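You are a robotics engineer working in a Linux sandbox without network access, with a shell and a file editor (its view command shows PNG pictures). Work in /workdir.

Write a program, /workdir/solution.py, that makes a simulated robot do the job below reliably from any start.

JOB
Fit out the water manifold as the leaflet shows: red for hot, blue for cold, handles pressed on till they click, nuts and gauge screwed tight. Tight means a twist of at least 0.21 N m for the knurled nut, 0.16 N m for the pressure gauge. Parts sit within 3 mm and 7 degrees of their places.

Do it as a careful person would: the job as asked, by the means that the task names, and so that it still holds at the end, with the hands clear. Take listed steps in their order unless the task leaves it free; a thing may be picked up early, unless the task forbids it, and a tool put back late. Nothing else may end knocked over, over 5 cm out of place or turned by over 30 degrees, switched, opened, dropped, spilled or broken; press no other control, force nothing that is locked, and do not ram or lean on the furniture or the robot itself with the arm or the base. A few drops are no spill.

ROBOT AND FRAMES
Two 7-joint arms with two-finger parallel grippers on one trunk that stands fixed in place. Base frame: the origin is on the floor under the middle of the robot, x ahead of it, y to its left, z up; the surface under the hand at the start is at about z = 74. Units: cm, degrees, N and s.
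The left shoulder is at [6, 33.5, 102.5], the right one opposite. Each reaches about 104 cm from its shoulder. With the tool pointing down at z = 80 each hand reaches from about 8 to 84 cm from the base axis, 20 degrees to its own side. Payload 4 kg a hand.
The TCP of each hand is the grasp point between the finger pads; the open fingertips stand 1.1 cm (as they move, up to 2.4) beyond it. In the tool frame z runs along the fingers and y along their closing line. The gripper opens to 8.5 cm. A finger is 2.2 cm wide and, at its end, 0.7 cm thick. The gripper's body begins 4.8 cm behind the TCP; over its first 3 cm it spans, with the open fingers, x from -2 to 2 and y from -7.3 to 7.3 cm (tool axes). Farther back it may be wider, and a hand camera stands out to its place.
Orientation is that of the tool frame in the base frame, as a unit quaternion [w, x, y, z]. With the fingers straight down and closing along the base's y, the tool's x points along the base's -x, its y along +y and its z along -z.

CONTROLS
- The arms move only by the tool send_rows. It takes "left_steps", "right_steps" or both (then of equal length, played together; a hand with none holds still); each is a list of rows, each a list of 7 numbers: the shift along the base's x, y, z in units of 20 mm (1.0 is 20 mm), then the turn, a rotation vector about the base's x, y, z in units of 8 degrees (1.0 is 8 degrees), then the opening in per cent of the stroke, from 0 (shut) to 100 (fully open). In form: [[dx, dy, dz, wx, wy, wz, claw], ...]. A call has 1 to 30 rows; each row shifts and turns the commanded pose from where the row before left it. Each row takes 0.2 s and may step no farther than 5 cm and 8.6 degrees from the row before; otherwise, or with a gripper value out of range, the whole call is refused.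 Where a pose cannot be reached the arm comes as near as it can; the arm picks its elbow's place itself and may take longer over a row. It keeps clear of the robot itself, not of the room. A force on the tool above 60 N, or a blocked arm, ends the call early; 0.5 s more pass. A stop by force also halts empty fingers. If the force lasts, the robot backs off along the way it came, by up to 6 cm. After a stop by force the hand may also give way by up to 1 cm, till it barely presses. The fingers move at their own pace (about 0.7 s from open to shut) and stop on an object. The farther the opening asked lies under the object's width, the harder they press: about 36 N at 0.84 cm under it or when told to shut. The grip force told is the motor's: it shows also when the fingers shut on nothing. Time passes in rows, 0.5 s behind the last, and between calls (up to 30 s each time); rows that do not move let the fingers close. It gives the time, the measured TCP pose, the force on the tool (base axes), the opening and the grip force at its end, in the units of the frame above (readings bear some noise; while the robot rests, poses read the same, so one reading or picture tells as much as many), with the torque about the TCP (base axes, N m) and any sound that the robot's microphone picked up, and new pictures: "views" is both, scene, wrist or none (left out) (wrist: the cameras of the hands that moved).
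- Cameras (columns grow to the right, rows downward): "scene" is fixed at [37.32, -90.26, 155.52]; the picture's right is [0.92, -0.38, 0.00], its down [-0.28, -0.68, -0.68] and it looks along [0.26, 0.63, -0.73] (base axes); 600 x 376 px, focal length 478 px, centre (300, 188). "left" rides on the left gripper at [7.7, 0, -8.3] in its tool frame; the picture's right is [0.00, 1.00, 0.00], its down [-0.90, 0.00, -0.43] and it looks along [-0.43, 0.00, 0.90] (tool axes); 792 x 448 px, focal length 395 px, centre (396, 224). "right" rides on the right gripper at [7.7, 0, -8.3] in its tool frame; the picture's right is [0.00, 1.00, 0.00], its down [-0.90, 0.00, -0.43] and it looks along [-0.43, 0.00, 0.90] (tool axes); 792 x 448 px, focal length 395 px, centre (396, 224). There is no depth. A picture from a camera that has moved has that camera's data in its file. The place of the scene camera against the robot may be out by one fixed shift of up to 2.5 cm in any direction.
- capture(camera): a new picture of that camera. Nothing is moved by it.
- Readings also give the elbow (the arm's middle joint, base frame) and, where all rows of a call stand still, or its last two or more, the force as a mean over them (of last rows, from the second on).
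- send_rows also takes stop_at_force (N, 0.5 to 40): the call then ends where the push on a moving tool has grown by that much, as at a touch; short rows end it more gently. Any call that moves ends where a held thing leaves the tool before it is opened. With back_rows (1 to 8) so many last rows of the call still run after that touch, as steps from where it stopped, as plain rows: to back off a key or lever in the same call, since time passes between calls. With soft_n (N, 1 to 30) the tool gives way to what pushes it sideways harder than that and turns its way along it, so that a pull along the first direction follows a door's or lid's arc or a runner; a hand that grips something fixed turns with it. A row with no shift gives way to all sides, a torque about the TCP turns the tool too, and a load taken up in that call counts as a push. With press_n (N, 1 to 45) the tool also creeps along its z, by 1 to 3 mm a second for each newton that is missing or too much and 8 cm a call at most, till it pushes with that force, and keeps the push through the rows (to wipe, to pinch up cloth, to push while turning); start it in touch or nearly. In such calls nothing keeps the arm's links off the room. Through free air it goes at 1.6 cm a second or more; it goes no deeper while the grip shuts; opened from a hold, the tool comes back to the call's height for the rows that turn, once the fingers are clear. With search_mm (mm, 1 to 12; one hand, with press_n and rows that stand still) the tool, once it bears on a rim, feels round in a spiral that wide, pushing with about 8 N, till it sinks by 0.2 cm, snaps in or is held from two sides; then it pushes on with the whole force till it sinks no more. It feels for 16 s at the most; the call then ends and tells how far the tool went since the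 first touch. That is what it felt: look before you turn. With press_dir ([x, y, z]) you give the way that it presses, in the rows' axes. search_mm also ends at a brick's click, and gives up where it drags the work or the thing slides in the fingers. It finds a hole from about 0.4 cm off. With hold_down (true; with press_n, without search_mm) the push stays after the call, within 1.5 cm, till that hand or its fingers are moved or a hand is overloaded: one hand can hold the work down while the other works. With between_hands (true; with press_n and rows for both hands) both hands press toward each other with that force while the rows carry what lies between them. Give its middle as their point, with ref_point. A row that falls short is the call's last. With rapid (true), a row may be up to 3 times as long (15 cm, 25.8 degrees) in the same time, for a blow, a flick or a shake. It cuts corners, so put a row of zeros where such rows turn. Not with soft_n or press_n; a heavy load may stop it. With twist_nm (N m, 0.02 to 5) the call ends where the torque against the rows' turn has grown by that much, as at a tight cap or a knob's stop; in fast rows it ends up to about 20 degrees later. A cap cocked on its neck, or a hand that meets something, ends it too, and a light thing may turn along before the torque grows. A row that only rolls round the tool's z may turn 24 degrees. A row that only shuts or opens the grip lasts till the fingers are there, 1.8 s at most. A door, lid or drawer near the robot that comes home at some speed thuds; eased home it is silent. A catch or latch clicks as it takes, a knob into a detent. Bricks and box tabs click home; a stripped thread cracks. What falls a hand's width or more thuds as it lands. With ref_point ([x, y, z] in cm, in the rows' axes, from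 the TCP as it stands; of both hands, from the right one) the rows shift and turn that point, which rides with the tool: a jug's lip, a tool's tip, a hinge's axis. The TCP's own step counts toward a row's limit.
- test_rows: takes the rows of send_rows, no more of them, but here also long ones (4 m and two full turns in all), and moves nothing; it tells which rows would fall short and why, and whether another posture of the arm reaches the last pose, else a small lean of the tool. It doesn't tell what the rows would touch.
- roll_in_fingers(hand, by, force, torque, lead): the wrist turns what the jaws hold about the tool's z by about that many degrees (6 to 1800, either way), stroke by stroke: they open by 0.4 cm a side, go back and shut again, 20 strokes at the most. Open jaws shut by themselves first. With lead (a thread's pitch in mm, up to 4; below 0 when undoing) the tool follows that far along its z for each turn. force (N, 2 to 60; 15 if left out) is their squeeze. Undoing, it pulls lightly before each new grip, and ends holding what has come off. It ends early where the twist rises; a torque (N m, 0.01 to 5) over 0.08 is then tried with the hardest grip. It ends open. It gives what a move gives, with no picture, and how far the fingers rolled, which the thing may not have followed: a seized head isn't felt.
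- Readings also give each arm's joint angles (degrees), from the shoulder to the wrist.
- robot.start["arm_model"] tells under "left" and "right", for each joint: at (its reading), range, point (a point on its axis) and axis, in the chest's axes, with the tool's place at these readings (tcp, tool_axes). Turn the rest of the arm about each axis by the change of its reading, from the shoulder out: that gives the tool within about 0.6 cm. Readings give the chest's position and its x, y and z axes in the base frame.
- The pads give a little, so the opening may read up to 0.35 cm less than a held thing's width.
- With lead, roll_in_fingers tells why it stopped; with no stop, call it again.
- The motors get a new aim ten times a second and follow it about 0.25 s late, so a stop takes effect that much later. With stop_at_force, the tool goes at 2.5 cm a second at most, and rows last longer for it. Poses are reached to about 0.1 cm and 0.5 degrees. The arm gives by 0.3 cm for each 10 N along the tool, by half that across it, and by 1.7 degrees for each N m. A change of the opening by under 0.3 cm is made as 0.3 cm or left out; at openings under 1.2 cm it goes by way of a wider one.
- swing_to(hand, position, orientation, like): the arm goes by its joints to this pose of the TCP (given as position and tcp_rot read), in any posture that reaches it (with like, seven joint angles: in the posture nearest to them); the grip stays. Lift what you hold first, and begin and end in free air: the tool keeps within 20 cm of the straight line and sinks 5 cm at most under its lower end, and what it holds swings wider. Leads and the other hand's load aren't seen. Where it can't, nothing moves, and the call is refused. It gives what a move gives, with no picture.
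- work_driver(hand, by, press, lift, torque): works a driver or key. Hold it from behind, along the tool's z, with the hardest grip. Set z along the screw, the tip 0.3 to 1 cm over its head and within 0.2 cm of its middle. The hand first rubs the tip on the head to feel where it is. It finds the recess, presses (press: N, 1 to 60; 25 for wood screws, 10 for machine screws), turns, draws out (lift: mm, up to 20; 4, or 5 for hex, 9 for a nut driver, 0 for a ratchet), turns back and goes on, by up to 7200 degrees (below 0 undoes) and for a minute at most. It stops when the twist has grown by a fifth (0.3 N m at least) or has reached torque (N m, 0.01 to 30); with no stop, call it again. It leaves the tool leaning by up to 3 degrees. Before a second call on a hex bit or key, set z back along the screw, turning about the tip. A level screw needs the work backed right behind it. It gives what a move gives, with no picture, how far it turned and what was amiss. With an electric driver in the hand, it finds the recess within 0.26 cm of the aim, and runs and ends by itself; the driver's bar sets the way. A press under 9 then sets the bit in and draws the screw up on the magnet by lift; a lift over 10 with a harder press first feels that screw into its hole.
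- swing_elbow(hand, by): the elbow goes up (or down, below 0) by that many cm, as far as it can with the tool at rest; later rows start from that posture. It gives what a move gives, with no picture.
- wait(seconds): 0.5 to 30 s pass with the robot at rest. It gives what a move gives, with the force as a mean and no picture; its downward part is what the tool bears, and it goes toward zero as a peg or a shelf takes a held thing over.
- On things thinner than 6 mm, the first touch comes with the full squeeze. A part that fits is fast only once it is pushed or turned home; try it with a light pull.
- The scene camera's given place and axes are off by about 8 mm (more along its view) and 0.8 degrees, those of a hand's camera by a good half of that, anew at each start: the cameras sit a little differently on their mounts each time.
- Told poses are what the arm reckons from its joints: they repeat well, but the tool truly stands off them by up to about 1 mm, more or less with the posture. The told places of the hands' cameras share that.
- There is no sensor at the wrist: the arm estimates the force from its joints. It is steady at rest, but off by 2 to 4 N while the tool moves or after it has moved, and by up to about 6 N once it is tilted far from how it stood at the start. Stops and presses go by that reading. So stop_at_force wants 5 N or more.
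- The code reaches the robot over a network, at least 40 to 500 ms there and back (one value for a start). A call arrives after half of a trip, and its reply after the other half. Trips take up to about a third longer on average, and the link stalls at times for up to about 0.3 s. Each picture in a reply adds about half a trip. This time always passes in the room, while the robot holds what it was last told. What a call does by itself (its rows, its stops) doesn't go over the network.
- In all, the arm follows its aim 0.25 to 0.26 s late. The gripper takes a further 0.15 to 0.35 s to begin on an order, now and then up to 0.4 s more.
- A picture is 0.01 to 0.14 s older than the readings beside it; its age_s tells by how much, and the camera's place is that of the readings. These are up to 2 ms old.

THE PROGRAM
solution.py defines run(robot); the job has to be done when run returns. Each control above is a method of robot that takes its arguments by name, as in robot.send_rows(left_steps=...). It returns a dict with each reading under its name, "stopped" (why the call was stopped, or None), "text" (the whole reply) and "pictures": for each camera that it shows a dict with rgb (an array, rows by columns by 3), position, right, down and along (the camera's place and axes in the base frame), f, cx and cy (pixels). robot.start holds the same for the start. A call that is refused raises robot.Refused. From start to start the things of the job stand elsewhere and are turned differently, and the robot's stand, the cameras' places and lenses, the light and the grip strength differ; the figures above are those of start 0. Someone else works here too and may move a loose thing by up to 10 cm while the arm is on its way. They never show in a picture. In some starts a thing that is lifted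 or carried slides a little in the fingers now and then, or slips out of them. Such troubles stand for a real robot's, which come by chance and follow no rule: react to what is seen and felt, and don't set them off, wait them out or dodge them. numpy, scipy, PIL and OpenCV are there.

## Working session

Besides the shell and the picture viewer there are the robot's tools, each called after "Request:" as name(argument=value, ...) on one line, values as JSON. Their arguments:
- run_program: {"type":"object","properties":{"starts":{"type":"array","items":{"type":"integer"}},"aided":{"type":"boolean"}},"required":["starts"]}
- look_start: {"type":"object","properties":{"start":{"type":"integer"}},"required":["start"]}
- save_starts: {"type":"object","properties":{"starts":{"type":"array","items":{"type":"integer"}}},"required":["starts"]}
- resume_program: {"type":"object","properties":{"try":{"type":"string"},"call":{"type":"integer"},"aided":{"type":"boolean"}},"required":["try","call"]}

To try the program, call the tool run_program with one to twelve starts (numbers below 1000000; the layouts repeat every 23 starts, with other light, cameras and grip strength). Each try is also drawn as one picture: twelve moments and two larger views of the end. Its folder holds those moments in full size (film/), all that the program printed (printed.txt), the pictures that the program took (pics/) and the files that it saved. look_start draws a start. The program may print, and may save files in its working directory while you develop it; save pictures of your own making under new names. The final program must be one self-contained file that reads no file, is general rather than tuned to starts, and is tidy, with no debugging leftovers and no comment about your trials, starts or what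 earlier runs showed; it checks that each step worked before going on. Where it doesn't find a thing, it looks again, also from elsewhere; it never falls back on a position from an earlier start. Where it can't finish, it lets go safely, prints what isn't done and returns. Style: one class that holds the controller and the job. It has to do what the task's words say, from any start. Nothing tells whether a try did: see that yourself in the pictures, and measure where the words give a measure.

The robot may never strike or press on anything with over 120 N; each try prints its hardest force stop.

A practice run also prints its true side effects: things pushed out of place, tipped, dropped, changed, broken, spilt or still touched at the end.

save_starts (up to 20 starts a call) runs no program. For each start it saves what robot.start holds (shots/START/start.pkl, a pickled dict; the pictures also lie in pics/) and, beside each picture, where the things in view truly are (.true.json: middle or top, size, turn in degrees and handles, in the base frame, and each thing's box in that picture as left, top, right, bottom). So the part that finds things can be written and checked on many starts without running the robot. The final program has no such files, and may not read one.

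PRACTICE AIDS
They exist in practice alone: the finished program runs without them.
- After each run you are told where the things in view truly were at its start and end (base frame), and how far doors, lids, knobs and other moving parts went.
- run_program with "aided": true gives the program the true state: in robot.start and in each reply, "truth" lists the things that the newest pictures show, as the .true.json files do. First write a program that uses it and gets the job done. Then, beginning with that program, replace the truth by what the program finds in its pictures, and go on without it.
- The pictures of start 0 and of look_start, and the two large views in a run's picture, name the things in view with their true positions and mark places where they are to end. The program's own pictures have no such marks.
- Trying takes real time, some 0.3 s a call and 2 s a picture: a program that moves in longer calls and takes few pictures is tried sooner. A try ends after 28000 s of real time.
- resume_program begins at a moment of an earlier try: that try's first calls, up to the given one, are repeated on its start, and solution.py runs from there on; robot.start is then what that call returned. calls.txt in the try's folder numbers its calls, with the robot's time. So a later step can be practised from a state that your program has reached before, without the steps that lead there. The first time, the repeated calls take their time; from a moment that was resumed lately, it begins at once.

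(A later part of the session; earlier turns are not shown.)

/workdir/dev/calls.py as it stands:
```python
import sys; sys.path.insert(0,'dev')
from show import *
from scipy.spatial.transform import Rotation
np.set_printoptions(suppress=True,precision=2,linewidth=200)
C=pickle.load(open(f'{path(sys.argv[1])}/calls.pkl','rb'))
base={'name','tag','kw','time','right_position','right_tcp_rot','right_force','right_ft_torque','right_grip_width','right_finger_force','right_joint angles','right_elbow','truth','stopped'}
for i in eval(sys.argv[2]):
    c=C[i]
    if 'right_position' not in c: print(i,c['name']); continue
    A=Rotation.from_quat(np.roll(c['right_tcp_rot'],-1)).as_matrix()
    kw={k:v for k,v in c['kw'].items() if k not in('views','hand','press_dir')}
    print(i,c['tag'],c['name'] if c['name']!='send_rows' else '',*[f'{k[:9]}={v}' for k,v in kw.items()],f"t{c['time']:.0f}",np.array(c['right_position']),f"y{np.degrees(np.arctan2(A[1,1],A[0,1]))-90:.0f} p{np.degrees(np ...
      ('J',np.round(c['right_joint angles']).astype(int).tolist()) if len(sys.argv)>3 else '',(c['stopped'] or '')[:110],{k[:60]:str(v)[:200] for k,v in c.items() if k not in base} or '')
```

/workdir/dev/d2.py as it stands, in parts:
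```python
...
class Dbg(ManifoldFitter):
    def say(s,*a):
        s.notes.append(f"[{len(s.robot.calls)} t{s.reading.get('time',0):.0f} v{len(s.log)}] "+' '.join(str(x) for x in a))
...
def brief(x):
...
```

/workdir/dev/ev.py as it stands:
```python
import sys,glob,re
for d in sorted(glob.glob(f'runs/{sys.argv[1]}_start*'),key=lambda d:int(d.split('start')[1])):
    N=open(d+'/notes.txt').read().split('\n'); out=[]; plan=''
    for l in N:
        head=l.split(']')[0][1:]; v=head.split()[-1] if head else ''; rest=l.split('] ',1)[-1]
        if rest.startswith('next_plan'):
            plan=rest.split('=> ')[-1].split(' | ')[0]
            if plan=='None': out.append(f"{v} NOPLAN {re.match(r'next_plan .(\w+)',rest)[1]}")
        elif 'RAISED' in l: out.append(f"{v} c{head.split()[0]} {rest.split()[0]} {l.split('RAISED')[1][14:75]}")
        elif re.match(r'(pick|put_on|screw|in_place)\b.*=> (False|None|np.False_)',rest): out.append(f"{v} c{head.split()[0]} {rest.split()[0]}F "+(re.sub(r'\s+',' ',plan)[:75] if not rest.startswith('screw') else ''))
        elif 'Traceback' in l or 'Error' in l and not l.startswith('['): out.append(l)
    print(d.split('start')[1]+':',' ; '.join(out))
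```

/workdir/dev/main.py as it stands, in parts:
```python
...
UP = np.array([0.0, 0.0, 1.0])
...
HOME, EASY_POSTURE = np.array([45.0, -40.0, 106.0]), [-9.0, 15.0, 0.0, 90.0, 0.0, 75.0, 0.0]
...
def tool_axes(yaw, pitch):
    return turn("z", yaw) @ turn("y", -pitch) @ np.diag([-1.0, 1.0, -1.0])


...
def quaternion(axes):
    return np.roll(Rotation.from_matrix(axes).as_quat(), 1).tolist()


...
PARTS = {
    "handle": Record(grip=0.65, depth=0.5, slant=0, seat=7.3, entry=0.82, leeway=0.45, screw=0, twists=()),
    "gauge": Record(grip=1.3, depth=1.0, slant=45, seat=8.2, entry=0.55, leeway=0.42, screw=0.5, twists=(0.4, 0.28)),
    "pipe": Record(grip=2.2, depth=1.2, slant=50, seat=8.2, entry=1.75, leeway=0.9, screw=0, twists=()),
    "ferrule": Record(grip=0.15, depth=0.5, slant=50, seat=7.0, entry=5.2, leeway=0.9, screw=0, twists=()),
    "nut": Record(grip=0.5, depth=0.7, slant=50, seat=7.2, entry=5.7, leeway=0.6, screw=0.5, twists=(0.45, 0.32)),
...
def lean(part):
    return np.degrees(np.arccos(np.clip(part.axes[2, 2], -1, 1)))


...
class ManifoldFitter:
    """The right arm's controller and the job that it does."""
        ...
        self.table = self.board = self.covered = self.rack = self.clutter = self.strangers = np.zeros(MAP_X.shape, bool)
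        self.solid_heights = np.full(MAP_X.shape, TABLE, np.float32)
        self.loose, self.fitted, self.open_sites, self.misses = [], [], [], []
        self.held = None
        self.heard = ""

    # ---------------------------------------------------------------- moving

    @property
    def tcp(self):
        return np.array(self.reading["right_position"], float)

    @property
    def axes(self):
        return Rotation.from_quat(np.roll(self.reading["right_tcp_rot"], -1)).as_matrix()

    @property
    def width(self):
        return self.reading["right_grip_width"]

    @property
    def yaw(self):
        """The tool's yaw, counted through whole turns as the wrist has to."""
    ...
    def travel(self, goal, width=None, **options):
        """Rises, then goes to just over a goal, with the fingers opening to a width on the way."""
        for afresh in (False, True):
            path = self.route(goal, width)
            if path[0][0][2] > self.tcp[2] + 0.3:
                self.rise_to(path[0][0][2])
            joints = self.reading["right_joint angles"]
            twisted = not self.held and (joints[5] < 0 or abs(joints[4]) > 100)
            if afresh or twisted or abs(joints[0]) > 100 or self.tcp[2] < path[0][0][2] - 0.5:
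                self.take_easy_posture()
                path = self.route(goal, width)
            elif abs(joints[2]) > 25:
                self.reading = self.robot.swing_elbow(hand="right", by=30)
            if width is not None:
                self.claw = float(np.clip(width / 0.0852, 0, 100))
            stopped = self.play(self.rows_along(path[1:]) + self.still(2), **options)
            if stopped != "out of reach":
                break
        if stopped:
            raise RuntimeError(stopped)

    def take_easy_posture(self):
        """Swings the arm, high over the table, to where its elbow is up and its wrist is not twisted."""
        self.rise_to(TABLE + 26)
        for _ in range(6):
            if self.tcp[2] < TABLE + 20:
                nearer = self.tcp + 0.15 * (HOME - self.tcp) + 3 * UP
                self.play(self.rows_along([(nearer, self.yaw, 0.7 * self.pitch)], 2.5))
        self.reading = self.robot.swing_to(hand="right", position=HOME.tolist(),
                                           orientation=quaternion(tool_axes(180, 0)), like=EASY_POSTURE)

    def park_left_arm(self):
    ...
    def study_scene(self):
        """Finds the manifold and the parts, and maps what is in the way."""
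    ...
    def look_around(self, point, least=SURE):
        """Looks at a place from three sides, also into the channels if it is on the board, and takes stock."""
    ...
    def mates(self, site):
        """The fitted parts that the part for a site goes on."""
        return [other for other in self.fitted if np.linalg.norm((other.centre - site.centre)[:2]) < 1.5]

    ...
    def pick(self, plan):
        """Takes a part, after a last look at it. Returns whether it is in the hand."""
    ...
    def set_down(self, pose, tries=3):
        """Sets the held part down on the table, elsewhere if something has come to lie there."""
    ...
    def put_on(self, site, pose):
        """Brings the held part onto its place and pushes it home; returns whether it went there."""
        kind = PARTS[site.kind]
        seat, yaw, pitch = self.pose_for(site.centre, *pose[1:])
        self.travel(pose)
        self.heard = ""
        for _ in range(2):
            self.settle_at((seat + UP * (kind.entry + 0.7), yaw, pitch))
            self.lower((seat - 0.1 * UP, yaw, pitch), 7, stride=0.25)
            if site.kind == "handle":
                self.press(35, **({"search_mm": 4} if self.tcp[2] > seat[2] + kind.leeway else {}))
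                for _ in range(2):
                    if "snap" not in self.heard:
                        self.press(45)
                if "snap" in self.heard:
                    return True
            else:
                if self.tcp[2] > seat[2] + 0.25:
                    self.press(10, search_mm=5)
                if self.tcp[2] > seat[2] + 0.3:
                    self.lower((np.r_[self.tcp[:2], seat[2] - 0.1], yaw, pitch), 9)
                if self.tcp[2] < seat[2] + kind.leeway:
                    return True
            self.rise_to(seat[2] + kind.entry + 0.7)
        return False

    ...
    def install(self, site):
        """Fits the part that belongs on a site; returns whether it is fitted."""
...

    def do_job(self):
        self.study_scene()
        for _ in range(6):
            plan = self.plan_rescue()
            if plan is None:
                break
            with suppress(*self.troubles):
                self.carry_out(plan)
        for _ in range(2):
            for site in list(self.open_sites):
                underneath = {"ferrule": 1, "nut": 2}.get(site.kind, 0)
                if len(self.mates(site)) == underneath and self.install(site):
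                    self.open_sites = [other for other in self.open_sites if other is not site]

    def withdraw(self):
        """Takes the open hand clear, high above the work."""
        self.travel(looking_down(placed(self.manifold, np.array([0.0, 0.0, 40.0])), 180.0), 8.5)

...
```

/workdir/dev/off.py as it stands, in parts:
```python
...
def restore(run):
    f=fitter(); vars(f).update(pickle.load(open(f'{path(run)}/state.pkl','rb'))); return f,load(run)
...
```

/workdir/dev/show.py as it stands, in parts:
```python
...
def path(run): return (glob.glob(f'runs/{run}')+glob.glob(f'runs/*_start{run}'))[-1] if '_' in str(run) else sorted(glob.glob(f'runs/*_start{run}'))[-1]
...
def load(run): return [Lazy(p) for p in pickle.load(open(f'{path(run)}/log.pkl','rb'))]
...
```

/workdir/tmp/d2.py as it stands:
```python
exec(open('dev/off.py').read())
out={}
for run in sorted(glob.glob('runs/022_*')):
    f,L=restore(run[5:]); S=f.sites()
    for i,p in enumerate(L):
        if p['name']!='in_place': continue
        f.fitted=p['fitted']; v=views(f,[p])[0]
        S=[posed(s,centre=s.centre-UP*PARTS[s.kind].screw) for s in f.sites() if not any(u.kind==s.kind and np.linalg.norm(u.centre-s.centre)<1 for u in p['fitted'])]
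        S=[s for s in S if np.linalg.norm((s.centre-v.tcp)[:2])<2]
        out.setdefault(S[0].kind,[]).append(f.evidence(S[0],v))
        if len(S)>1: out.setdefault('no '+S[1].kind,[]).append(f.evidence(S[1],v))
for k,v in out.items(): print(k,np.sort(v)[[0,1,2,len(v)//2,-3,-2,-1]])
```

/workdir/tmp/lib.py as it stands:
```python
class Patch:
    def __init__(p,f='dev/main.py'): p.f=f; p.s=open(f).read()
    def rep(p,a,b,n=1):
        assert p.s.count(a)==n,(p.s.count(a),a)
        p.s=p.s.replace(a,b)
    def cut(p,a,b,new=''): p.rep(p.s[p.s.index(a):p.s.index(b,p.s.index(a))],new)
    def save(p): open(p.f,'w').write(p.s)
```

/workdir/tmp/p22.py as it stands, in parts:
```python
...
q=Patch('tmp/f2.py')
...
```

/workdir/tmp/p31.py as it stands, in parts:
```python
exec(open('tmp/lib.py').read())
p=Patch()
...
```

View /workdir/runs/033_start364/film.png

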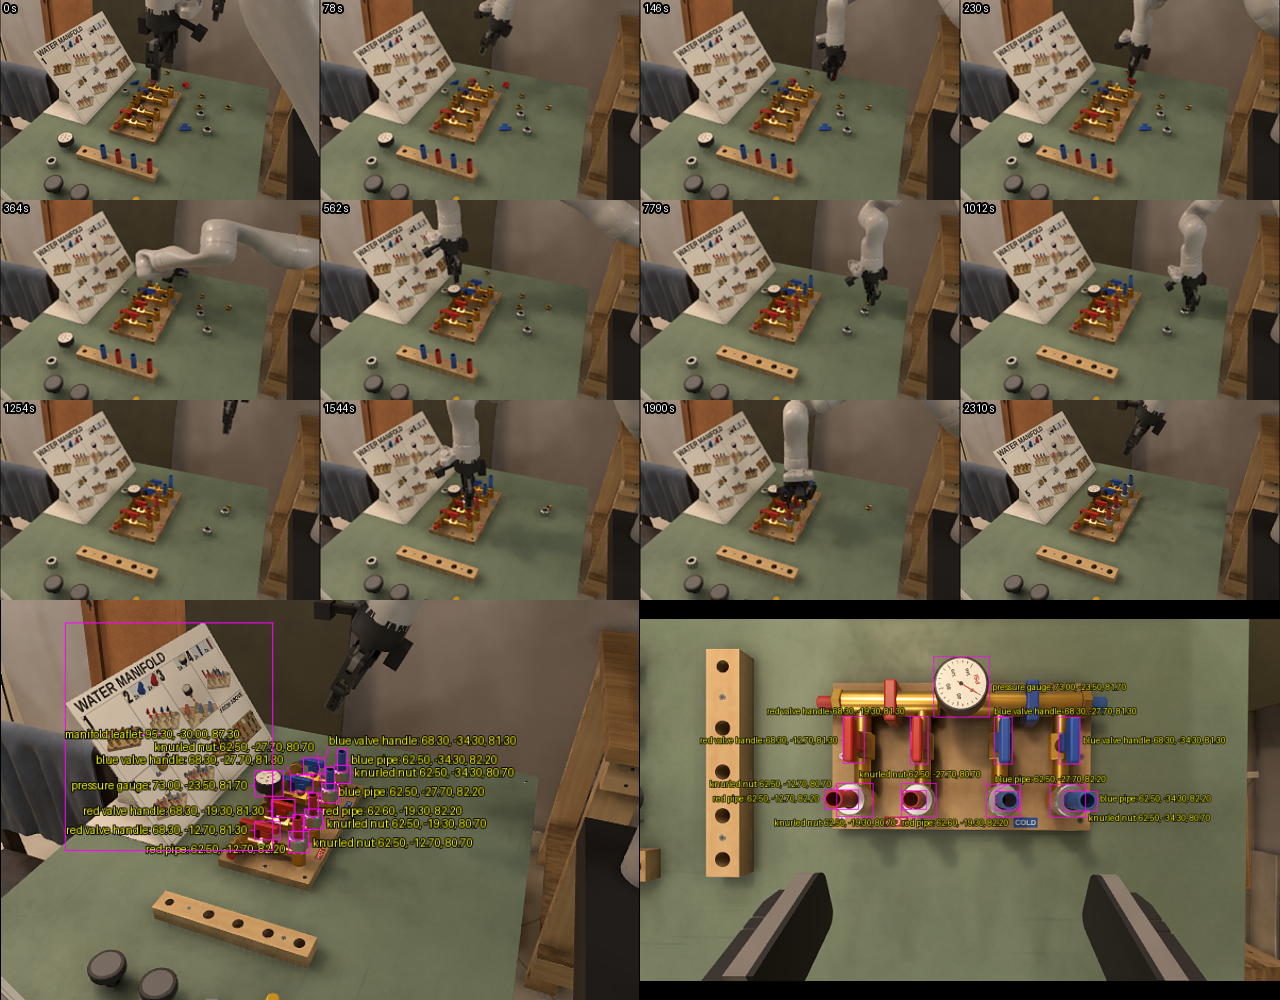

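```bash
cd /workdir && python dev/calls.py 033_start364 "range(340,362)" J | cut -c1-190; grep -n "RAISED\|next_plan (ferrule" runs/033_start364/notes.txt | cut -c1-210 | head -12
```

```text
340 pick  right_ste=9 t728 [ 39.27 -37.3   78.64] y-180 p8.3 w3.8 F [1. 1. 1.] ('J', [-10, 34, -4, 119, 6, 35, 1])  {'right_mean force': '[0.27, 0.28, 0.15]', "right joints allow a turn abou
341 pick  right_ste=1 t729 [ 39.29 -37.29  78.64] y-180 p8.3 w3.8 F [1. 1. 1.] ('J', [-10, 34, -4, 119, 6, 35, 1])  {"right joints allow a turn about the tool's z of": '[250.0, -240.0]'}
342 pick  right_ste=4 stop_at_f=10 t730 [ 39.29 -37.25  78.14] y-180 p7.8 w3.8 F [ 2. -1.  1.] ('J', [-10, 35, -4, 119, 5, 34, 2]) stopped in row 4 (right hand): the force on the tool change
343 look_around  right_ste=1 t731 [ 39.24 -37.23  78.6 ] y-180 p7.8 w3.8 F [ 1. -0.  1.] ('J', [-10, 34, -4, 119, 5, 35, 2])  {"right joints allow a turn about the tool's z of": '[250.0, -24
344 look_around  right_ste=12 t734 [ 37.03 -41.23  93.58] y-246 p-20.0 w8.48 F [ 0. -0.  0.] ('J', [38, 6, 39, 129, 23, 41, -83])  {'right_mean force': '[-0.06, -0.39, 0.44]', "right joints 
345 look_around swing_elbow by=30 t735 [ 37.02 -41.23  93.56] y-246 p-20.0 w8.48 F [ 0. -0.  0.] ('J', [38, 6, 39, 129, 23, 41, -83])  {'right hand out of reach, approached as far as the arm
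346 look_around  right_ste=11 t738 [ 34.42 -35.67  93.6 ] y-187 p-20.0 w8.48 F [-1.  1. -1.] ('J', [45, -11, 43, 141, 22, 29, -26])  {'right_mean force': '[-0.95, 0.88, -0.53]', "right joint
347 look_around swing_elbow by=30 t739 [ 34.38 -35.67  93.55] y-187 p-20.0 w8.48 F [-1.  1. -1.] ('J', [45, -11, 43, 141, 22, 29, -26])  {'right hand out of reach, approached as far as the a
348 look_around  right_ste=11 t742 [ 37.93 -32.87  93.63] y-126 p-20.0 w8.48 F [-0.  2. -0.] ('J', [92, -32, 86, 129, 26, 42, 33])  {'right_mean force': '[-0.2, 1.53, -0.45]', "right joints 
349 pick swing_elbow by=30 t746 [ 37.86 -32.9   93.62] y-126 p-20.0 w8.48 F [0. 0. 0.] ('J', [96, -12, 109, 130, -11, 39, 76])  {'right hand out of reach, approached as far as the arm can': 
350 pick  right_ste=8 t748 [ 39.36 -37.49  79.92] y-150 p7.7 w3.76 F [ 1. -0.  1.] ('J', [154, -34, 154, 121, 31, 39, 7])  {'right_mean force': '[0.91, -0.62, 0.34]', "right joints allow a t
351 pick  right_ste=1 t749 [ 39.31 -37.37  79.93] y-150 p8.3 w3.76 F [2. 0. 1.] ('J', [153, -35, 152, 120, 32, 40, 6])  {"right joints allow a turn about the tool's z of": '[200.0, -210.0]'}
352 pick  right_ste=6 stop_at_f=10 t751 [ 39.36 -37.48  76.98] y-150 p7.8 w3.76 F [1. 0. 3.] ('J', [149, -41, 146, 122, 44, 39, -6])  {"right joints allow a turn about the tool's z of": '[20
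353 pick  right_ste=3 t752 [ 39.35 -37.49  76.63] y-150 p7.8 w3.76 F [ 2. -1.  1.] ('J', [149, -42, 146, 122, 45, 38, -7])  {'right_mean force': '[1.74, -0.76, 1.17]', "right joints allow a 
354 pick  right_ste=1 t753 [ 39.35 -37.5   76.63] y-150 p7.8 w2.12 F [ 2. -1.  1.] ('J', [149, -42, 146, 122, 45, 38, -7])  {'right_mean force': '[1.82, -0.76, 1.27]', "right joints allow a 
355 put_on  right_ste=1 t754 [ 39.37 -37.45  78.94] y-150 p7.8 w2.12 F [-0. -0. -0.] ('J', [146, -39, 143, 121, 42, 42, -4])  {"right joints allow a turn about the tool's z of": '[200.0, -21
356 put_on  right_ste=9 t757 [ 39.28 -37.51 100.01] y-150 p8.1 w2.12 F [1. 0. 0.] ('J', [130, -17, 126, 104, 17, 74, 20])  {"right joints allow a turn about the tool's z of": '[210.0, -210.0
357 recover  right_ste=3 t758 [ 39.39 -37.38 105.94] y-150 p8.1 w2.12 F [1. 0. 1.] ('J', [129, -13, 125, 96, 14, 84, 24])  {"right joints allow a turn about the tool's z of": '[210.0, -200.0
358 let_down  right_ste=30 stop_at_f=6 t766 [ 39.34 -37.45  96.93] y-150 p8.2 w2.12 F [0. 1. 1.] ('J', [132, -20, 126, 108, 21, 70, 16])  {"right joints allow a turn about the tool's z of": 
359 let_down  right_ste=30 stop_at_f=6 t772 [ 39.34 -37.44  87.86] y-150 p8.2 w2.12 F [ 0.  0. -0.] ('J', [139, -29, 133, 116, 30, 55, 7])  {"right joints allow a turn about the tool's z of"
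360 let_down  right_ste=30 stop_at_f=6 t779 [ 39.38 -37.47  78.9 ] y-150 p8.2 w2.12 F [ 0. -0.  1.] ('J', [147, -39, 143, 121, 42, 42, -4])  {"right joints allow a turn about the tool's z of
361 let_down  right_ste=17 stop_at_f=6 t781 [ 39.38 -37.48  76.62] y-150 p8.2 w2.12 F [ 1. -0.  1.] ('J', [149, -42, 146, 122, 46, 39, -7]) stopped in row 10 (right hand): the force on the t
84:[302 t657 v42] next_plan (ferrule[ 62.51 -12.72  81.  ] l0) => <fit ferrule[ 50.26 -33.7   74.5 ] l0 s0.83 hold[180.   0.] sk0 -> [ 62.5 -12.7  83. ][180.   0.]> | tcp [ 62.64 -34.33  90.65] w 2.23
90:[314 t679 v44] next_plan (ferrule[ 62.51 -19.32  81.  ] l0) => <fit ferrule[ 51.09 -41.03  74.5 ] l0 s0.75 hold[180.   0.] sk0 -> [ 62.5 -19.3  83. ][180.  -0.]> | tcp [ 62.59 -12.73  89.48] w 2.88
96:[328 t703 v46] next_plan (ferrule[ 62.51 -27.72  81.  ] l0) => <fit ferrule[ 70.69 -53.48  74.5 ] l0 s0.81 hold[180.   0.] sk0 -> [ 62.5 -27.7  83. ][180.  -0.]> | tcp [ 62.48 -19.34  89.54] w 2.84
102:[340 t725 v48] next_plan (ferrule[ 62.51 -34.32  81.  ] l0) => <fit ferrule[ 39.6  -37.28  74.5 ] l0 s0.73 hold[180.   8.] sk0 -> [ 62.2 -34.3  83.1][180.   8.]> | tcp [ 62.5  -27.76  89.54] w 2.88
105:[349 t742 v52] next_plan (ferrule[ 62.51 -34.32  81.  ] l0) => <fit ferrule[ 39.55 -37.32  74.5 ] l0 s0.72 hold[210.   8.] sk0 -> [ 62.2 -34.3  83.1][180.   8.]> | tcp [ 37.93 -32.87  93.63] w 8.48
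107:[357 t757 v53] put_on (ferrule[ 62.51 -34.32  81.  ] l0,([ 62.21 -34.32  83.14],180.00,8.00)) RAISED Refused('it found no way there; nothing moved')
108:[358 t758 v53] set_down (([ 37.96 -42.6   76.84],200.00,8.09),3) RAISED Refused('it found no way there; nothing moved')
109:[358 t758 v53] put_back () RAISED Refused('it found no way there; nothing moved')
110:[358 t758 v53] set_down (([ 37.96 -42.6   76.84],200.00,8.09),3) RAISED Refused('it found no way there; nothing moved')
111:[358 t758 v53] put_back () RAISED Refused('it found no way there; nothing moved')
116:[373 t807 v57] next_plan (ferrule[ 62.51 -34.32  81.  ] l0) => <fit ferrule[ 39.57 -37.3   74.5 ] l0 s0.70 hold[210.   8.] sk0 -> [ 62.2 -34.3  83.1][180.   8.]> | tcp [ 37.58 -33.12  93.55] w 8.51
118:[383 t824 v58] put_on (ferrule[ 62.51 -34.32  81.  ] l0,([ 62.21 -34.32  83.14],180.00,8.00)) RAISED Refused('it found no way there; nothing moved')
```

```bash
cd /workdir && awk '/\[2[4-9][0-9] |\[3[0-9][0-9] |\[4[0-2][0-9] /' runs/033_start358/notes.txt | grep -v "clear_up\|in_place\|finish\|put_on.*True\|pick .*True\|install.*True" | cut -c1-250 | head -24
```

```text
[245 t541 v28] screw  => True | tcp [ 68.02 -18.51  84.11] w 5.6
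[247 t543 v29] next_plan (pipe[57.45 -7.75 82.2 ] l0) => <fit pipe[50.47  8.57 78.1 ] l0 s0.86 hold[225.   0.] sk0 -> [57.5 -7.7 85.6][180.  -0.]> | tcp [ 67.95 -18.61  90.28] w 5.6
[256 t556 v30] put_on (pipe[57.45 -7.75 82.2 ] l0,([57.45 -7.75 85.57],179.95,-0.00)) RAISED RuntimeError('the part slipped out of the fingers')
[258 t559 v30] recover (the part slipped out of the fingers) => None | tcp [56.   -4.32 94.45] w 0.61
[266 t577 v35] look_around ([56.02 -4.3  88.37]) => (nut[80.44  0.82 75.58] l90 s0.54,nut[ 79.51 -19.94  75.58] l90 s0.09,none,gauge[78.12 -5.01 76.3 ] l0 s-0.02) | tcp [ 61.94 -11.12  91.29] w 8.51
[266 t577 v35] next_plan (pipe[57.45 -7.75 82.2 ] l0) => <fit pipe[60.45  8.53 78.1 ] l0 s0.85 hold[180.   0.] sk0 -> [57.5 -7.7 85.6][180.  -0.]> | tcp [ 61.94 -11.12  91.29] w 8.51
[280 t598 v37] next_plan (pipe[ 57.45 -14.35  82.2 ] l0) => None | tcp [57.43 -7.76 90.71] w 2.36
[303 t655 v58] look_everywhere (0.66) => None | tcp [ 61.93 -26.01  91.26] w 8.51
[303 t655 v58] next_plan (pipe[ 57.45 -14.35  82.2 ] l0) => None | tcp [ 61.93 -26.01  91.26] w 8.51
[326 t715 v79] look_everywhere (0.52) => None | tcp [ 62.   -26.07  91.19] w 8.51
[326 t715 v79] next_plan (pipe[ 57.45 -14.35  82.2 ] l0) => None | tcp [ 62.   -26.07  91.19] w 8.51
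[326 t715 v79] install (pipe[ 57.45 -14.35  82.2 ] l0) => False | tcp [ 62.   -26.07  91.19] w 8.51
[326 t715 v79] next_plan (pipe[ 57.44 -22.75  82.2 ] l0) => <fit pipe[55.41  8.56 78.1 ] l0 s0.89 hold[180.   0.] sk0 -> [ 57.4 -22.7  85.6][180.   0.]> | tcp [ 62.   -26.07  91.19] w 8.51
[341 t746 v81] next_plan (pipe[ 57.43 -29.35  82.2 ] l0) => <fit pipe[65.37  8.5  78.1 ] l0 s0.82 hold[210.  -8.] sk0 -> [ 57.3 -29.3  85.6][180.  -8.]> | tcp [ 57.46 -22.75  90.69] w 2.36
[357 t772 v83] next_plan (ferrule[57.45 -7.75 81.  ] l0) => <fit ferrule[ 49.46 -13.84  74.5 ] l0 s0.83 hold[180.   0.] sk0 -> [57.5 -7.7 83. ][180.   0.]> | tcp [ 57.44 -29.31  90.67] w 2.32
[372 t796 v85] next_plan (ferrule[ 57.44 -22.75  81.  ] l0) => <fit ferrule[ 72.46 -36.75  74.5 ] l0 s0.84 hold[165.   0.] sk0 -> [ 57.4 -22.7  83. ][180.  -0.]> | tcp [57.52 -7.73 89.52] w 2.83
[386 t827 v86] press (10) => None | tcp [ 57.26 -22.76  83.02] w 2.24
[389 t831 v87] next_plan (ferrule[ 57.43 -29.35  81.  ] l0) => <fit ferrule[ 75.81 -28.14  74.5 ] l0 s0.80 hold[225.  -4.] sk0 -> [ 57.8 -29.3  83.1][180.  -4.]> | tcp [ 57.46 -22.74  89.46] w 2.93
[403 t855 v89] next_plan (nut[57.45 -7.75 81.2 ] l0) => <fit nut[43.79 10.11 75.2 ] l0 s0.79 hold[180.   0.] sk0 -> [57.5 -7.7 83.3][180.   0.]> | tcp [ 57.42 -29.34  89.56] w 2.83
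```

```bash
cd /workdir && grep "next_plan (pipe\[ 57.45 -14.35\|look_everywhere\|look_around" runs/033_start358/notes.txt | tail -5 | cut -c1-250; grep "next_plan (ferrule" runs/033_start364/notes.txt | tail -4 | cut -c1-230; python - <<'E'
exec(open('dev/off.py').read())
f,L=restore('033_start358')
last=None
for i,p in enumerate(L):
    for t in p.get('truth') or []:
        if 'red pipe' in t['name'] and t['centre'][2]<78 or 'red pipe' in t['name'] and 78.3<t['centre'][2]<82:
            if last!=t['centre']: print(i,t['centre'],t['tilt'],t['yaw'])
            last=t['centre']
print([ (i,[q.centre for q in p['loose'] if q.kind=='pipe' and lean(q)>10]) for i,p in enumerate(L) if i in (36,58,79,85,95,100,110)])
print(f.manifold.centre)
E
```

```text
[303 t655 v58] next_plan (pipe[ 57.45 -14.35  82.2 ] l0) => None | tcp [ 61.93 -26.01  91.26] w 8.51
[326 t715 v79] look_everywhere (0.52) => None | tcp [ 62.   -26.07  91.19] w 8.51
[326 t715 v79] next_plan (pipe[ 57.45 -14.35  82.2 ] l0) => None | tcp [ 62.   -26.07  91.19] w 8.51
[597 t1402 v95] next_plan (pipe[ 57.45 -14.35  82.2 ] l0) => <lay pipe[59.66  5.69 74.8 ] l90 s0.89 hold[270.   8.] sk0 -> [46.2 -1.4 75.9][260.   8.]> | tcp [ 57.44 -29.29  89.11] w 3.8
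[609 t1424 v96] next_plan (pipe[ 57.45 -14.35  82.2 ] l0) => <fit pipe[46.21 -1.04 74.82] l90 s0.50 hold[350.  45.] sk0 -> [ 55.7 -13.9  85.3][165. -45.]> | tcp [46.13 -1.44 75.99] w 8.21
[549 t1268 v92] next_plan (ferrule[ 62.51 -34.32  81.  ] l0) => <fit ferrule[ 39.59 -37.27  74.5 ] l0 s0.71 hold[225.   8.] sk0 -> [ 62.2 -34.3  83.1][180.   8.]> | tcp [ 37.72 -33.1   93.63] w 8.51
[575 t1334 v97] next_plan (ferrule[ 62.51 -34.32  81.  ] l0) => <fit ferrule[ 39.61 -37.29  74.5 ] l0 s0.73 hold[225.   8.] sk0 -> [ 62.2 -34.3  83.1][180.   8.]> | tcp [ 37.69 -33.04  93.54] w 8.51
[601 t1400 v102] next_plan (ferrule[ 62.51 -34.32  81.  ] l0) => <fit ferrule[ 39.53 -37.24  74.5 ] l0 s0.72 hold[225.   8.] sk0 -> [ 62.2 -34.3  83.1][180.   8.]> | tcp [ 37.68 -33.14  93.48] w 8.51
[848 t2090 v118] next_plan (ferrule[ 62.51 -34.32  81.  ] l0) => <fit ferrule[ 39.57 -37.32  74.5 ] l0 s0.80 hold[210.   8.] sk0 -> [ 62.2 -34.3  83.1][180.   8.]> | tcp [ 62.52 -27.7   89.15] w 3.8
30 [59.8, 5.6, 74.8] 90 90.0
96 [46.2, -0.9, 74.8] 90 80.0
[(36, [array([59.73,  5.66, 74.8 ])]), (58, [array([59.67,  5.73, 74.8 ])]), (79, [array([59.66,  5.69, 74.8 ])]), (85, [array([59.66,  5.69, 74.8 ])]), (95, [array([59.66,  5.69, 74.8 ])]), (100, [])]
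[ 57.44 -18.55  74.  ]
```

```bash
cd /workdir && python - <<'E'
import pickle,numpy as np,glob
S=pickle.load(open(glob.glob('shots/1000/start.pkl')[0],'rb'))
print([j['range'] for j in S['arm_model']['right']['joints']] if 'joints' in S['arm_model']['right'] else S['arm_model']['right'])
C=pickle.load(open('runs/033_start364/calls.pkl','rb'))
for i in list(range(362,384))+list(range(606,626)):
    c=C[i]
    if c['name']!='send_rows' or c['kw'].get('right_steps',0)>7: print(i,c['tag'],c['name'][:9],np.round(c['right_position']).tolist(),np.round(c['right_joint angles']).astype(int).tolist())
print('swings from flipped postures')
for d in sorted(glob.glob('runs/0[23][2-9013]_start*')):
    try: C=pickle.load(open(d+'/calls.pkl','rb'))
    except Exception: continue
    n=[(i,np.round(C[i-1]['right_joint angles']).astype(int).tolist()[:3],C[i-1]['right_grip_width']) for i,c in enumerate(C) if i>3 and c['name']=='swing_to']
    r=open(d+'/notes.txt').read().count('no way there')
    if (n or r) and d[5:8] not in ('024','023'): print(d[5:],r,len(n),n[:2])
E
```

```text
{'at': [28.13, 21.79, 54.56, 86.61, -17.96, 80.83, -152.71], 'range': [[-175.0, 175.0], [-126.0, 126.0], [-175.0, 175.0], [2.0, 145.0], [-175.0, 175.0], [-117.0, 117.0], [-175.0, 175.0]], 'point': [[6.0, -33.0, -12.84], [6.25, -33.47, 0.0], [13.44, -30.35, 19.53], [20.58, -26.12, 38.88], [39.11, -35.02, 35.35], [48.4, -39.8, 33.66], [48.42, -39.75, 16.91]], 'axis': [[0.0, 0.0, 1.0], [-0.4714, 0.8819, 0.0], [-0.3274, -0.175, -0.9285], [0.3937, 0.868, -0.3024], [-0.8768, 0.4534, 0.1599], [0.4596, 0.8881, 0.002], [-0.0003, -0.002, 1.0]], 'slides': [False, False, False, False, False, False, False], 'tcp': [48.42, -39.73, 2.71], 'tool_axes': [[-1.0, 0.0013, -0.0003], [0.0013, 1.0, 0.002], [0.0003, 0.002, -1.0]]}
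365 in_place swing_to [45.0, -40.0, 106.0] [-13, 12, -4, 90, 1, 78, 9]
366 in_place send_rows [63.0, -34.0, 89.0] [-5, 42, -6, 73, 4, 65, -1]
368 look_around send_rows [37.0, -41.0, 94.0] [32, 5, 32, 129, 24, 42, -85]
369 look_around swing_elb [37.0, -41.0, 94.0] [32, 5, 32, 129, 24, 42, -85]
370 look_around send_rows [36.0, -35.0, 94.0] [36, -6, 36, 139, 14, 27, -19]
371 look_around swing_elb [36.0, -35.0, 94.0] [36, -6, 36, 139, 14, 27, -19]
372 look_around send_rows [38.0, -33.0, 94.0] [90, -27, 90, 130, 16, 39, 45]
373 pick swing_elb [38.0, -33.0, 94.0] [95, -12, 109, 130, -12, 40, 78]
374 pick send_rows [39.0, -37.0, 80.0] [154, -34, 154, 120, 31, 39, 7]
382 put_on send_rows [39.0, -37.0, 100.0] [130, -16, 126, 104, 17, 74, 20]
610 put_on send_rows [39.0, -37.0, 100.0] [128, -16, 121, 106, 20, 73, 32]
612 let_down send_rows [39.0, -38.0, 97.0] [131, -19, 124, 109, 22, 68, 29]
613 let_down send_rows [39.0, -37.0, 88.0] [138, -28, 131, 118, 32, 54, 19]
614 let_down send_rows [39.0, -38.0, 79.0] [147, -39, 141, 123, 46, 42, 6]
615 let_down send_rows [39.0, -38.0, 77.0] [149, -42, 145, 123, 50, 38, 3]
619 in_place swing_to [45.0, -40.0, 106.0] [-15, 12, -6, 90, 1, 78, 9]
620 in_place send_rows [63.0, -34.0, 89.0] [-4, 42, -5, 73, 4, 65, -1]
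622 look_around send_rows [37.0, -41.0, 94.0] [32, 5, 32, 129, 24, 42, -85]
623 look_around swing_elb [37.0, -41.0, 94.0] [32, 5, 32, 129, 24, 42, -85]
624 look_around send_rows [36.0, -35.0, 94.0] [37, -7, 36, 139, 14, 27, -18]
625 look_around swing_elb [36.0, -35.0, 94.0] [37, -7, 36, 139, 14, 27, -18]
swings from flipped postures
022_start233 0 1 [(677, [168, -36, 156], 8.53)]
025_start290 0 1 [(175, [42, 27, 60], 5.59)]
025_start292 0 2 [(1103, [42, 44, -3], 1.6), (1166, [43, 44, -1], 1.6)]
026_start313 0 2 [(15, [36, 38, 51], 8.51), (175, [10, 20, 25], 5.57)]
026_start321 2 1 [(111, [-42, 75, -106], 5.59)]
027_start331 0 2 [(368, [33, 6, -4], 3.46), (436, [-23, 11, 9], 3.31)]
028_start330 0 1 [(338, [41, 41, 64], 3.6)]
028_start333 0 1 [(178, [-33, 61, 19], 5.61)]
028_start334 0 1 [(339, [27, 50, 16], 2.13)]
029_start336 0 1 [(169, [8, 19, 23], 5.59)]
030_start339 0 1 [(568, [-120, 20, -132], 8.51)]
030_start340 0 2 [(621, [104, 23, 50], 8.5), (666, [101, 24, 32], 8.5)]
030_start342 0 1 [(200, [0, 35, -10], 3.07)]
033_start359 0 1 [(154, [42, 27, 59], 5.58)]
033_start364 72 12 [(365, [129, -17, 124], 3.37), (391, [129, -17, 124], 3.37)]
033_start367 0 1 [(83, [-27, 58, -66], 3.88)]
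```

```bash
cd /workdir && cp dev/main.py dev/main_033.py && python - <<'E'
exec(open('tmp/lib.py').read())
p=Patch()
p.rep('''            twisted = not self.held and (joints[5] < 0 or abs(joints[4]) > 100)
            if afresh or twisted or abs(joints[0]) > 100 or self.tcp[2] < path[0][0][2] - 0.5:
''','''            twisted = not self.held and (joints[5] < 0 or abs(joints[4]) > 100)
            if afresh or twisted or self.shoulder_flipped or self.tcp[2] < path[0][0][2] - 0.5:
''')
p.rep('''            if stopped != "out of reach":
                break
        if stopped:
''','''            if stopped != "out of reach" and (stopped or self.held or not self.shoulder_flipped):
                break
        if stopped:
''')
p.rep('''    @property
    def pose(self):
''','''    @property
    def shoulder_flipped(self):
        return abs(self.reading["right_joint angles"][0]) > 100

    @property
    def pose(self):
''')
p.rep('''        """Swings the arm, high over the table, to where its elbow is up and its wrist is not twisted."""
''','''        """Rises high and, if there is a way, swings the arm to where its elbow is up and its wrist is not twisted."""
''')
p.rep('''        self.reading = self.robot.swing_to(hand="right", position=HOME.tolist(),
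                                           orientation=quaternion(tool_axes(180, 0)), like=EASY_POSTURE)
''','''        with suppress(self.robot.Refused):
            self.reading = self.robot.swing_to(hand="right", position=HOME.tolist(),
                                               orientation=quaternion(tool_axes(180, 0)), like=EASY_POSTURE)
''')
p.cut('''        for _ in range(2):
            for site in list(self.open_sites):''','''    def withdraw''','''        for kind in list(PARTS) * 2:
            self.install_all(kind)

''')
p.rep('''    def do_job(self):
''','''    def install_all(self, kind):
        """Fits the parts of one kind, coming back to any that another may have been in the way of."""
        underneath = {"ferrule": 1, "nut": 2}.get(kind, 0)
        sites = [site for site in self.open_sites if site.kind == kind]
        for site in sites + sites[:-1]:
            if len(self.mates(site)) == underneath and self.install(site):
                self.open_sites = [other for other in self.open_sites if other is not site]

    def do_job(self):
''')
p.save()
E
awk 'length>120' dev/main.py; sed -n '/def install_all/,$p' dev/main.py; grep -n "no way there" -B3 -A4 runs/026_start321/notes.txt | cut -c1-200 | head -14
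```

```text
    def install_all(self, kind):
        """Fits the parts of one kind, coming back to any that another may have been in the way of."""
        underneath = {"ferrule": 1, "nut": 2}.get(kind, 0)
        sites = [site for site in self.open_sites if site.kind == kind]
        for site in sites + sites[:-1]:
            if len(self.mates(site)) == underneath and self.install(site):
                self.open_sites = [other for other in self.open_sites if other is not site]

    def do_job(self):
        self.study_scene()
        for _ in range(6):
            plan = self.plan_rescue()
            if plan is None:
                break
            with suppress(*self.troubles):
                self.carry_out(plan)
        for kind in list(PARTS) * 2:
            self.install_all(kind)

    def withdraw(self):
        """Takes the open hand clear, high above the work."""
        self.travel(looking_down(placed(self.manifold, np.array([0.0, 0.0, 40.0])), 180.0), 8.5)

    def run(self):
        try:
            self.do_job()
            self.withdraw()
        except self.troubles as trouble:
            print(f"Stopped: {trouble}")
            self.recover()
        for site in self.open_sites:
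            print(f"Not done: the {site.colour} {site.kind} at {site.centre.round(1)}")
        for part in self.fitted:
            if not part.tight:
                print(f"Not tight: the {part.kind} at {part.centre.round(1)}")


def run(robot):
    ManifoldFitter(robot).run()
23-[87 t216 v24] look_around ([ 66.25 -46.13  74.8 ]) => (nut[ 80.33 -24.41  75.58] l90 s0.36,gauge[ 85.08 -53.09  76.3 ] l180 s0.17,none) | tcp [ 64.99 -41.64  93.55] w 8.48
24-[87 t216 v24] next_plan (handle[ 63.35 -14.33  81.3 ] l0) => <stand handle[ 65.86 -45.74  74.79] l103 s0.84 hold[-10.  45.] sk0 -> [ 72.5 -45.4  76.3][240. -58.]> | tcp [ 64.99 -41.64  93.55] w 8.4
25-[94 t234 v25] pick  => True | tcp [ 64.46 -45.51  76.5 ] w 4.4
26:[102 t257 v25] set_down (([ 72.53 -45.43  76.27],240.00,-58.00)) RAISED Refused('it found no way there; nothing moved')
27-[108 t266 v25] set_down  => None | tcp [ 73.57 -45.61  77.29] w 5.59
28-[108 t266 v25] put_back () => None | tcp [ 73.57 -45.61  77.29] w 5.59
29:[108 t266 v25] recover (it found no way there; nothing moved) => None | tcp [ 73.57 -45.61  77.29] w 5.59
30-[115 t290 v28] look_around ([ 64.11 -43.95  97.01]) => (none,nut[ 68.22 -28.35  77.  ] l0 s0.00) | tcp [ 62.73 -39.48  93.61] w 8.48
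31-[115 t290 v28] next_plan (handle[ 63.35 -14.33  81.3 ] l0) => <lay handle[ 76.   -44.75  74.79] l103 s0.87 hold[200.  -8.] sk0 -> [ 64.9 -43.2  76.4][100.  -8.]> | tcp [ 62.73 -39.48  93.61] w 8.48
32-[121 t304 v29] pick  => True | tcp [ 76.64 -44.42  76.43] w 4.4
33-[126 t313 v29] set_down  => None | tcp [ 64.96 -43.19  76.37] w 5.59
```

```bash
cd /workdir && cat dev/main.py dev/d2.py > solution.py && python -c "import solution"
```

```text
(no output)
```

Request:
run_program(starts=[358,364,321], aided=true)

```text
start 358: the program ran to its end; ended at 1412 s after 613 calls; force stops 0; side effects: none; picture: runs/034_start358/film.png
truly, at the start (base frame, cm): red pipe middle [50.5, 8.7, 78.1], turned -90.0 degrees; ferrule middle [49.6, -13.8, 74.5], turned 163.0 degrees; red pipe middle [60.5, 8.7, 78.1], turned -90.0 degrees; ferrule middle [72.6, -36.6, 74.5], turned -156.0 degrees; blue pipe middle [65.5, 8.7, 78.1], turned -90.0 degrees; ferrule middle [81.8, -43.0, 74.5], turned -63.0 degrees; blue pipe middle [55.5, 8.7, 78.1], turned -90.0 degrees; ferrule middle [75.9, -28.1, 74.5], turned -7.0 degrees; knurled nut middle [43.8, 10.1, 75.2], turned 31.0 degrees; red valve handle middle [47.5, -37.0, 74.8], turned 79.0 degrees; knurled nut middle [48.3, -4.7, 75.2], turned 141.0 degrees; red valve handle middle [71.3, -42.3, 74.8], turned 59.0 degrees; knurled nut middle [75.0, -1.3, 75.2], turned -31.0 degrees; blue valve handle middle [47.6, -22.1, 74.8], turned 37.0 degrees; knurled nut middle [76.2, 7.0, 75.2], turned 177.0 degrees; blue valve handle middle [58.7, -37.0, 74.8], turned 176.0 degrees
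truly, at the end (base frame, cm): red pipe middle [57.5, -7.7, 82.2], turned -138.0 degrees; ferrule middle [57.6, -14.3, 81.0], turned -152.0 degrees; red pipe middle [57.6, -14.3, 82.2], turned -91.0 degrees; ferrule middle [57.6, -7.7, 81.0], turned -141.0 degrees; blue pipe middle [57.5, -29.3, 82.2], turned -121.0 degrees; ferrule middle [57.6, -29.4, 81.0], turned -129.0 degrees; blue pipe middle [57.5, -22.7, 82.2], turned -89.0 degrees; ferrule middle [57.5, -22.7, 81.0], turned -53.0 degrees; knurled nut middle [57.5, -7.7, 80.7], turned 61.0 degrees; red valve handle middle [63.3, -7.7, 81.3], turned -90.0 degrees; knurled nut middle [57.5, -14.3, 80.7], turned 121.0 degrees; red valve handle middle [63.3, -14.3, 81.3], turned -90.0 degrees; knurled nut middle [57.5, -22.7, 80.7], turned -92.0 degrees; blue valve handle middle [63.3, -22.7, 81.3], turned -90.0 degrees; knurled nut middle [57.5, -29.3, 80.7], turned -129.0 degrees; blue valve handle middle [63.3, -29.3, 81.3], turned -90.0 degrees

start 364: the program ran to its end; ended at 1499 s after 613 calls; force stops 0; side effects: none; picture: runs/034_start364/film.png
truly, at the start (base frame, cm): red pipe middle [55.5, 3.7, 78.1], turned -90.0 degrees; ferrule middle [39.7, -37.3, 74.5], turned 155.0 degrees; red pipe middle [65.5, 3.7, 78.1], turned -90.0 degrees; ferrule middle [70.7, -53.4, 74.5], turned 63.0 degrees; blue pipe middle [70.5, 3.7, 78.1], turned -90.0 degrees; ferrule middle [51.1, -41.1, 74.5], turned 85.0 degrees; blue pipe middle [60.5, 3.7, 78.1], turned -90.0 degrees; ferrule middle [50.3, -33.7, 74.5], turned 136.0 degrees; knurled nut middle [44.1, -20.6, 75.2], turned 124.0 degrees; red valve handle middle [59.7, -46.4, 74.8], turned -166.0 degrees; knurled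 nut middle [84.9, 10.4, 75.2], turned -125.0 degrees; red valve handle middle [74.2, -44.0, 74.8], turned 46.0 degrees; knurled nut middle [48.4, -28.3, 75.2], turned 102.0 degrees; blue valve handle middle [52.0, -20.0, 74.8], turned 115.0 degrees; knurled nut middle [81.4, -31.4, 75.2], turned 153.0 degrees; blue valve handle middle [81.0, -40.1, 74.8], turned -29.0 degrees
truly, at the end (base frame, cm): red pipe middle [62.5, -12.7, 82.2], turned -137.0 degrees; red pipe middle [62.6, -19.3, 82.2], turned -90.0 degrees; blue pipe middle [62.5, -34.3, 82.2], turned -107.0 degrees; ferrule middle [62.6, -19.3, 81.0], turned 90.0 degrees; blue pipe middle [62.6, -27.7, 82.2], turned -88.0 degrees; ferrule middle [62.6, -12.7, 81.0], turned 135.0 degrees; knurled nut middle [62.5, -19.3, 80.7], turned 120.0 degrees; red valve handle middle [68.3, -12.7, 81.3], turned 90.0 degrees; knurled nut middle [62.5, -34.3, 80.7], turned -163.0 degrees; red valve handle middle [68.3, -19.3, 81.3], turned -90.0 degrees; knurled nut middle [62.5, -12.7, 80.7], turned 128.0 degrees; blue valve handle middle [68.3, -27.7, 81.3], turned -90.0 degrees; knurled nut middle [62.5, -27.7, 80.7], turned 106.0 degrees; blue valve handle middle [68.3, -34.3, 81.3], turned 90.0 degrees; pressure gauge middle [73.0, -23.5, 81.7], turned 12.0 degrees; manifold leaflet middle [95.3, -30.0, 87.3], turned -91.0 degrees

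start 321: the program ran to its end; ended at 1583 s after 652 calls; force stops 0; side effects: none; picture: runs/034_start321/film.png
truly, at the start (base frame, cm): red pipe middle [50.5, 8.7, 78.1], turned -90.0 degrees; ferrule middle [75.6, -16.0, 74.5], turned -74.0 degrees; red pipe middle [60.5, 8.7, 78.1], turned -90.0 degrees; ferrule middle [76.5, -22.7, 74.5], turned -38.0 degrees; blue pipe middle [65.5, 8.7, 78.1], turned -90.0 degrees; ferrule middle [51.9, -41.0, 74.5], turned 107.0 degrees; blue pipe middle [55.5, 8.7, 78.1], turned -90.0 degrees; ferrule middle [45.4, -23.8, 74.5], turned -170.0 degrees; knurled nut middle [42.5, -9.7, 75.2], turned 144.0 degrees; red valve handle middle [88.2, -43.7, 74.8], turned 101.0 degrees; knurled nut middle [78.7, 13.2, 75.2], turned 78.0 degrees; red valve handle middle [61.8, -43.7, 74.8], turned -104.0 degrees; knurled nut middle [33.1, -3.4, 75.2], turned -68.0 degrees; blue valve handle middle [47.0, -32.5, 74.8], turned -164.0 degrees; knurled nut middle [39.5, -18.7, 75.2], turned -89.0 degrees; blue valve handle middle [57.9, -49.8, 74.8], turned 22.0 degrees
truly, at the end (base frame, cm): red pipe middle [57.5, -7.7, 82.2], turned -134.0 degrees; red pipe middle [57.5, -14.3, 82.2], turned -88.0 degrees; blue pipe middle [57.5, -29.3, 82.2], turned -120.0 degrees; blue pipe middle [57.5, -22.7, 82.2], turned -94.0 degrees; knurled nut middle [57.5, -7.7, 80.7], turned 172.0 degrees; red valve handle middle [63.3, -14.3, 81.3], turned -90.0 degrees; knurled nut middle [57.5, -29.3, 80.7], turned 92.0 degrees; red valve handle middle [63.3, -7.7, 81.3], turned -90.0 degrees; knurled nut middle [57.5, -14.3, 80.7], turned -87.0 degrees; blue valve handle middle [63.3, -29.3, 81.3], turned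 -90.0 degrees; knurled nut middle [57.5, -22.7, 80.7], turned -91.0 degrees; blue valve handle middle [63.3, -22.7, 81.3], turned -90.0 degrees; pressure gauge middle [68.0, -18.5, 81.7], turned -5.0 degrees; leg socket middle [50.5, 70.8, 75.8], turned -90.0 degrees; manifold leaflet middle [89.6, -18.5, 87.3], turned -90.0 degrees; locking pin middle [49.5, 33.4, 76.7], turned -90.0 degrees
```

```bash
cd /workdir && python dev/ev.py 034 | cut -c1-300; cat > dev/d6.py <<'E'

def job(s):
    s.study_scene()
    part=min(s.loose,key=lambda q:np.linalg.norm(q.centre[:2]-[39.6,-37.3]))
    if part.kind=='ferrule':
        for k in range(2):
            s.look_around(part.centre); s.say('J',s.reading['right_joint angles'])
            part=min(s.loose,key=lambda q:np.linalg.norm(q.centre-part.centre))
            plan=s.plan(part,'shift'); s.say(brief(plan))
            if k==1:
                ManifoldFitter.shoulder_flipped,keep=False,ManifoldFitter.shoulder_flipped
            s.pick(plan); s.say('J',s.reading['right_joint angles'])
            if k==1: ManifoldFitter.shoulder_flipped=keep
            s.travel((s.manifold.centre+12*UP,180.,0.)); s.say('J',s.reading['right_joint angles'])
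            s.set_down(plan.hold.pose); s.say('J',s.reading['right_joint angles'])
    else:
        first=[True]; real=s.next_plan
        def np_(site):
            if site.kind=='pipe' and site.colour=='red' and len(s.fitted)==1: return None
            return real(site)
        s.next_plan=np_; s.look_everywhere=lambda *a: None
        s.install_all('pipe'); s.say([brief(q) for q in s.fitted])
Dbg.do_job=job
E
cat dev/main.py dev/d2.py dev/d6.py > solution.py
```

```text
321: v20 c71 pickF <stand handle[ 65.63 -46.01 74.79] l103 s0.85 hold[-10. 45.] sk0 -> [ 72.5 
358: 
364: 
```

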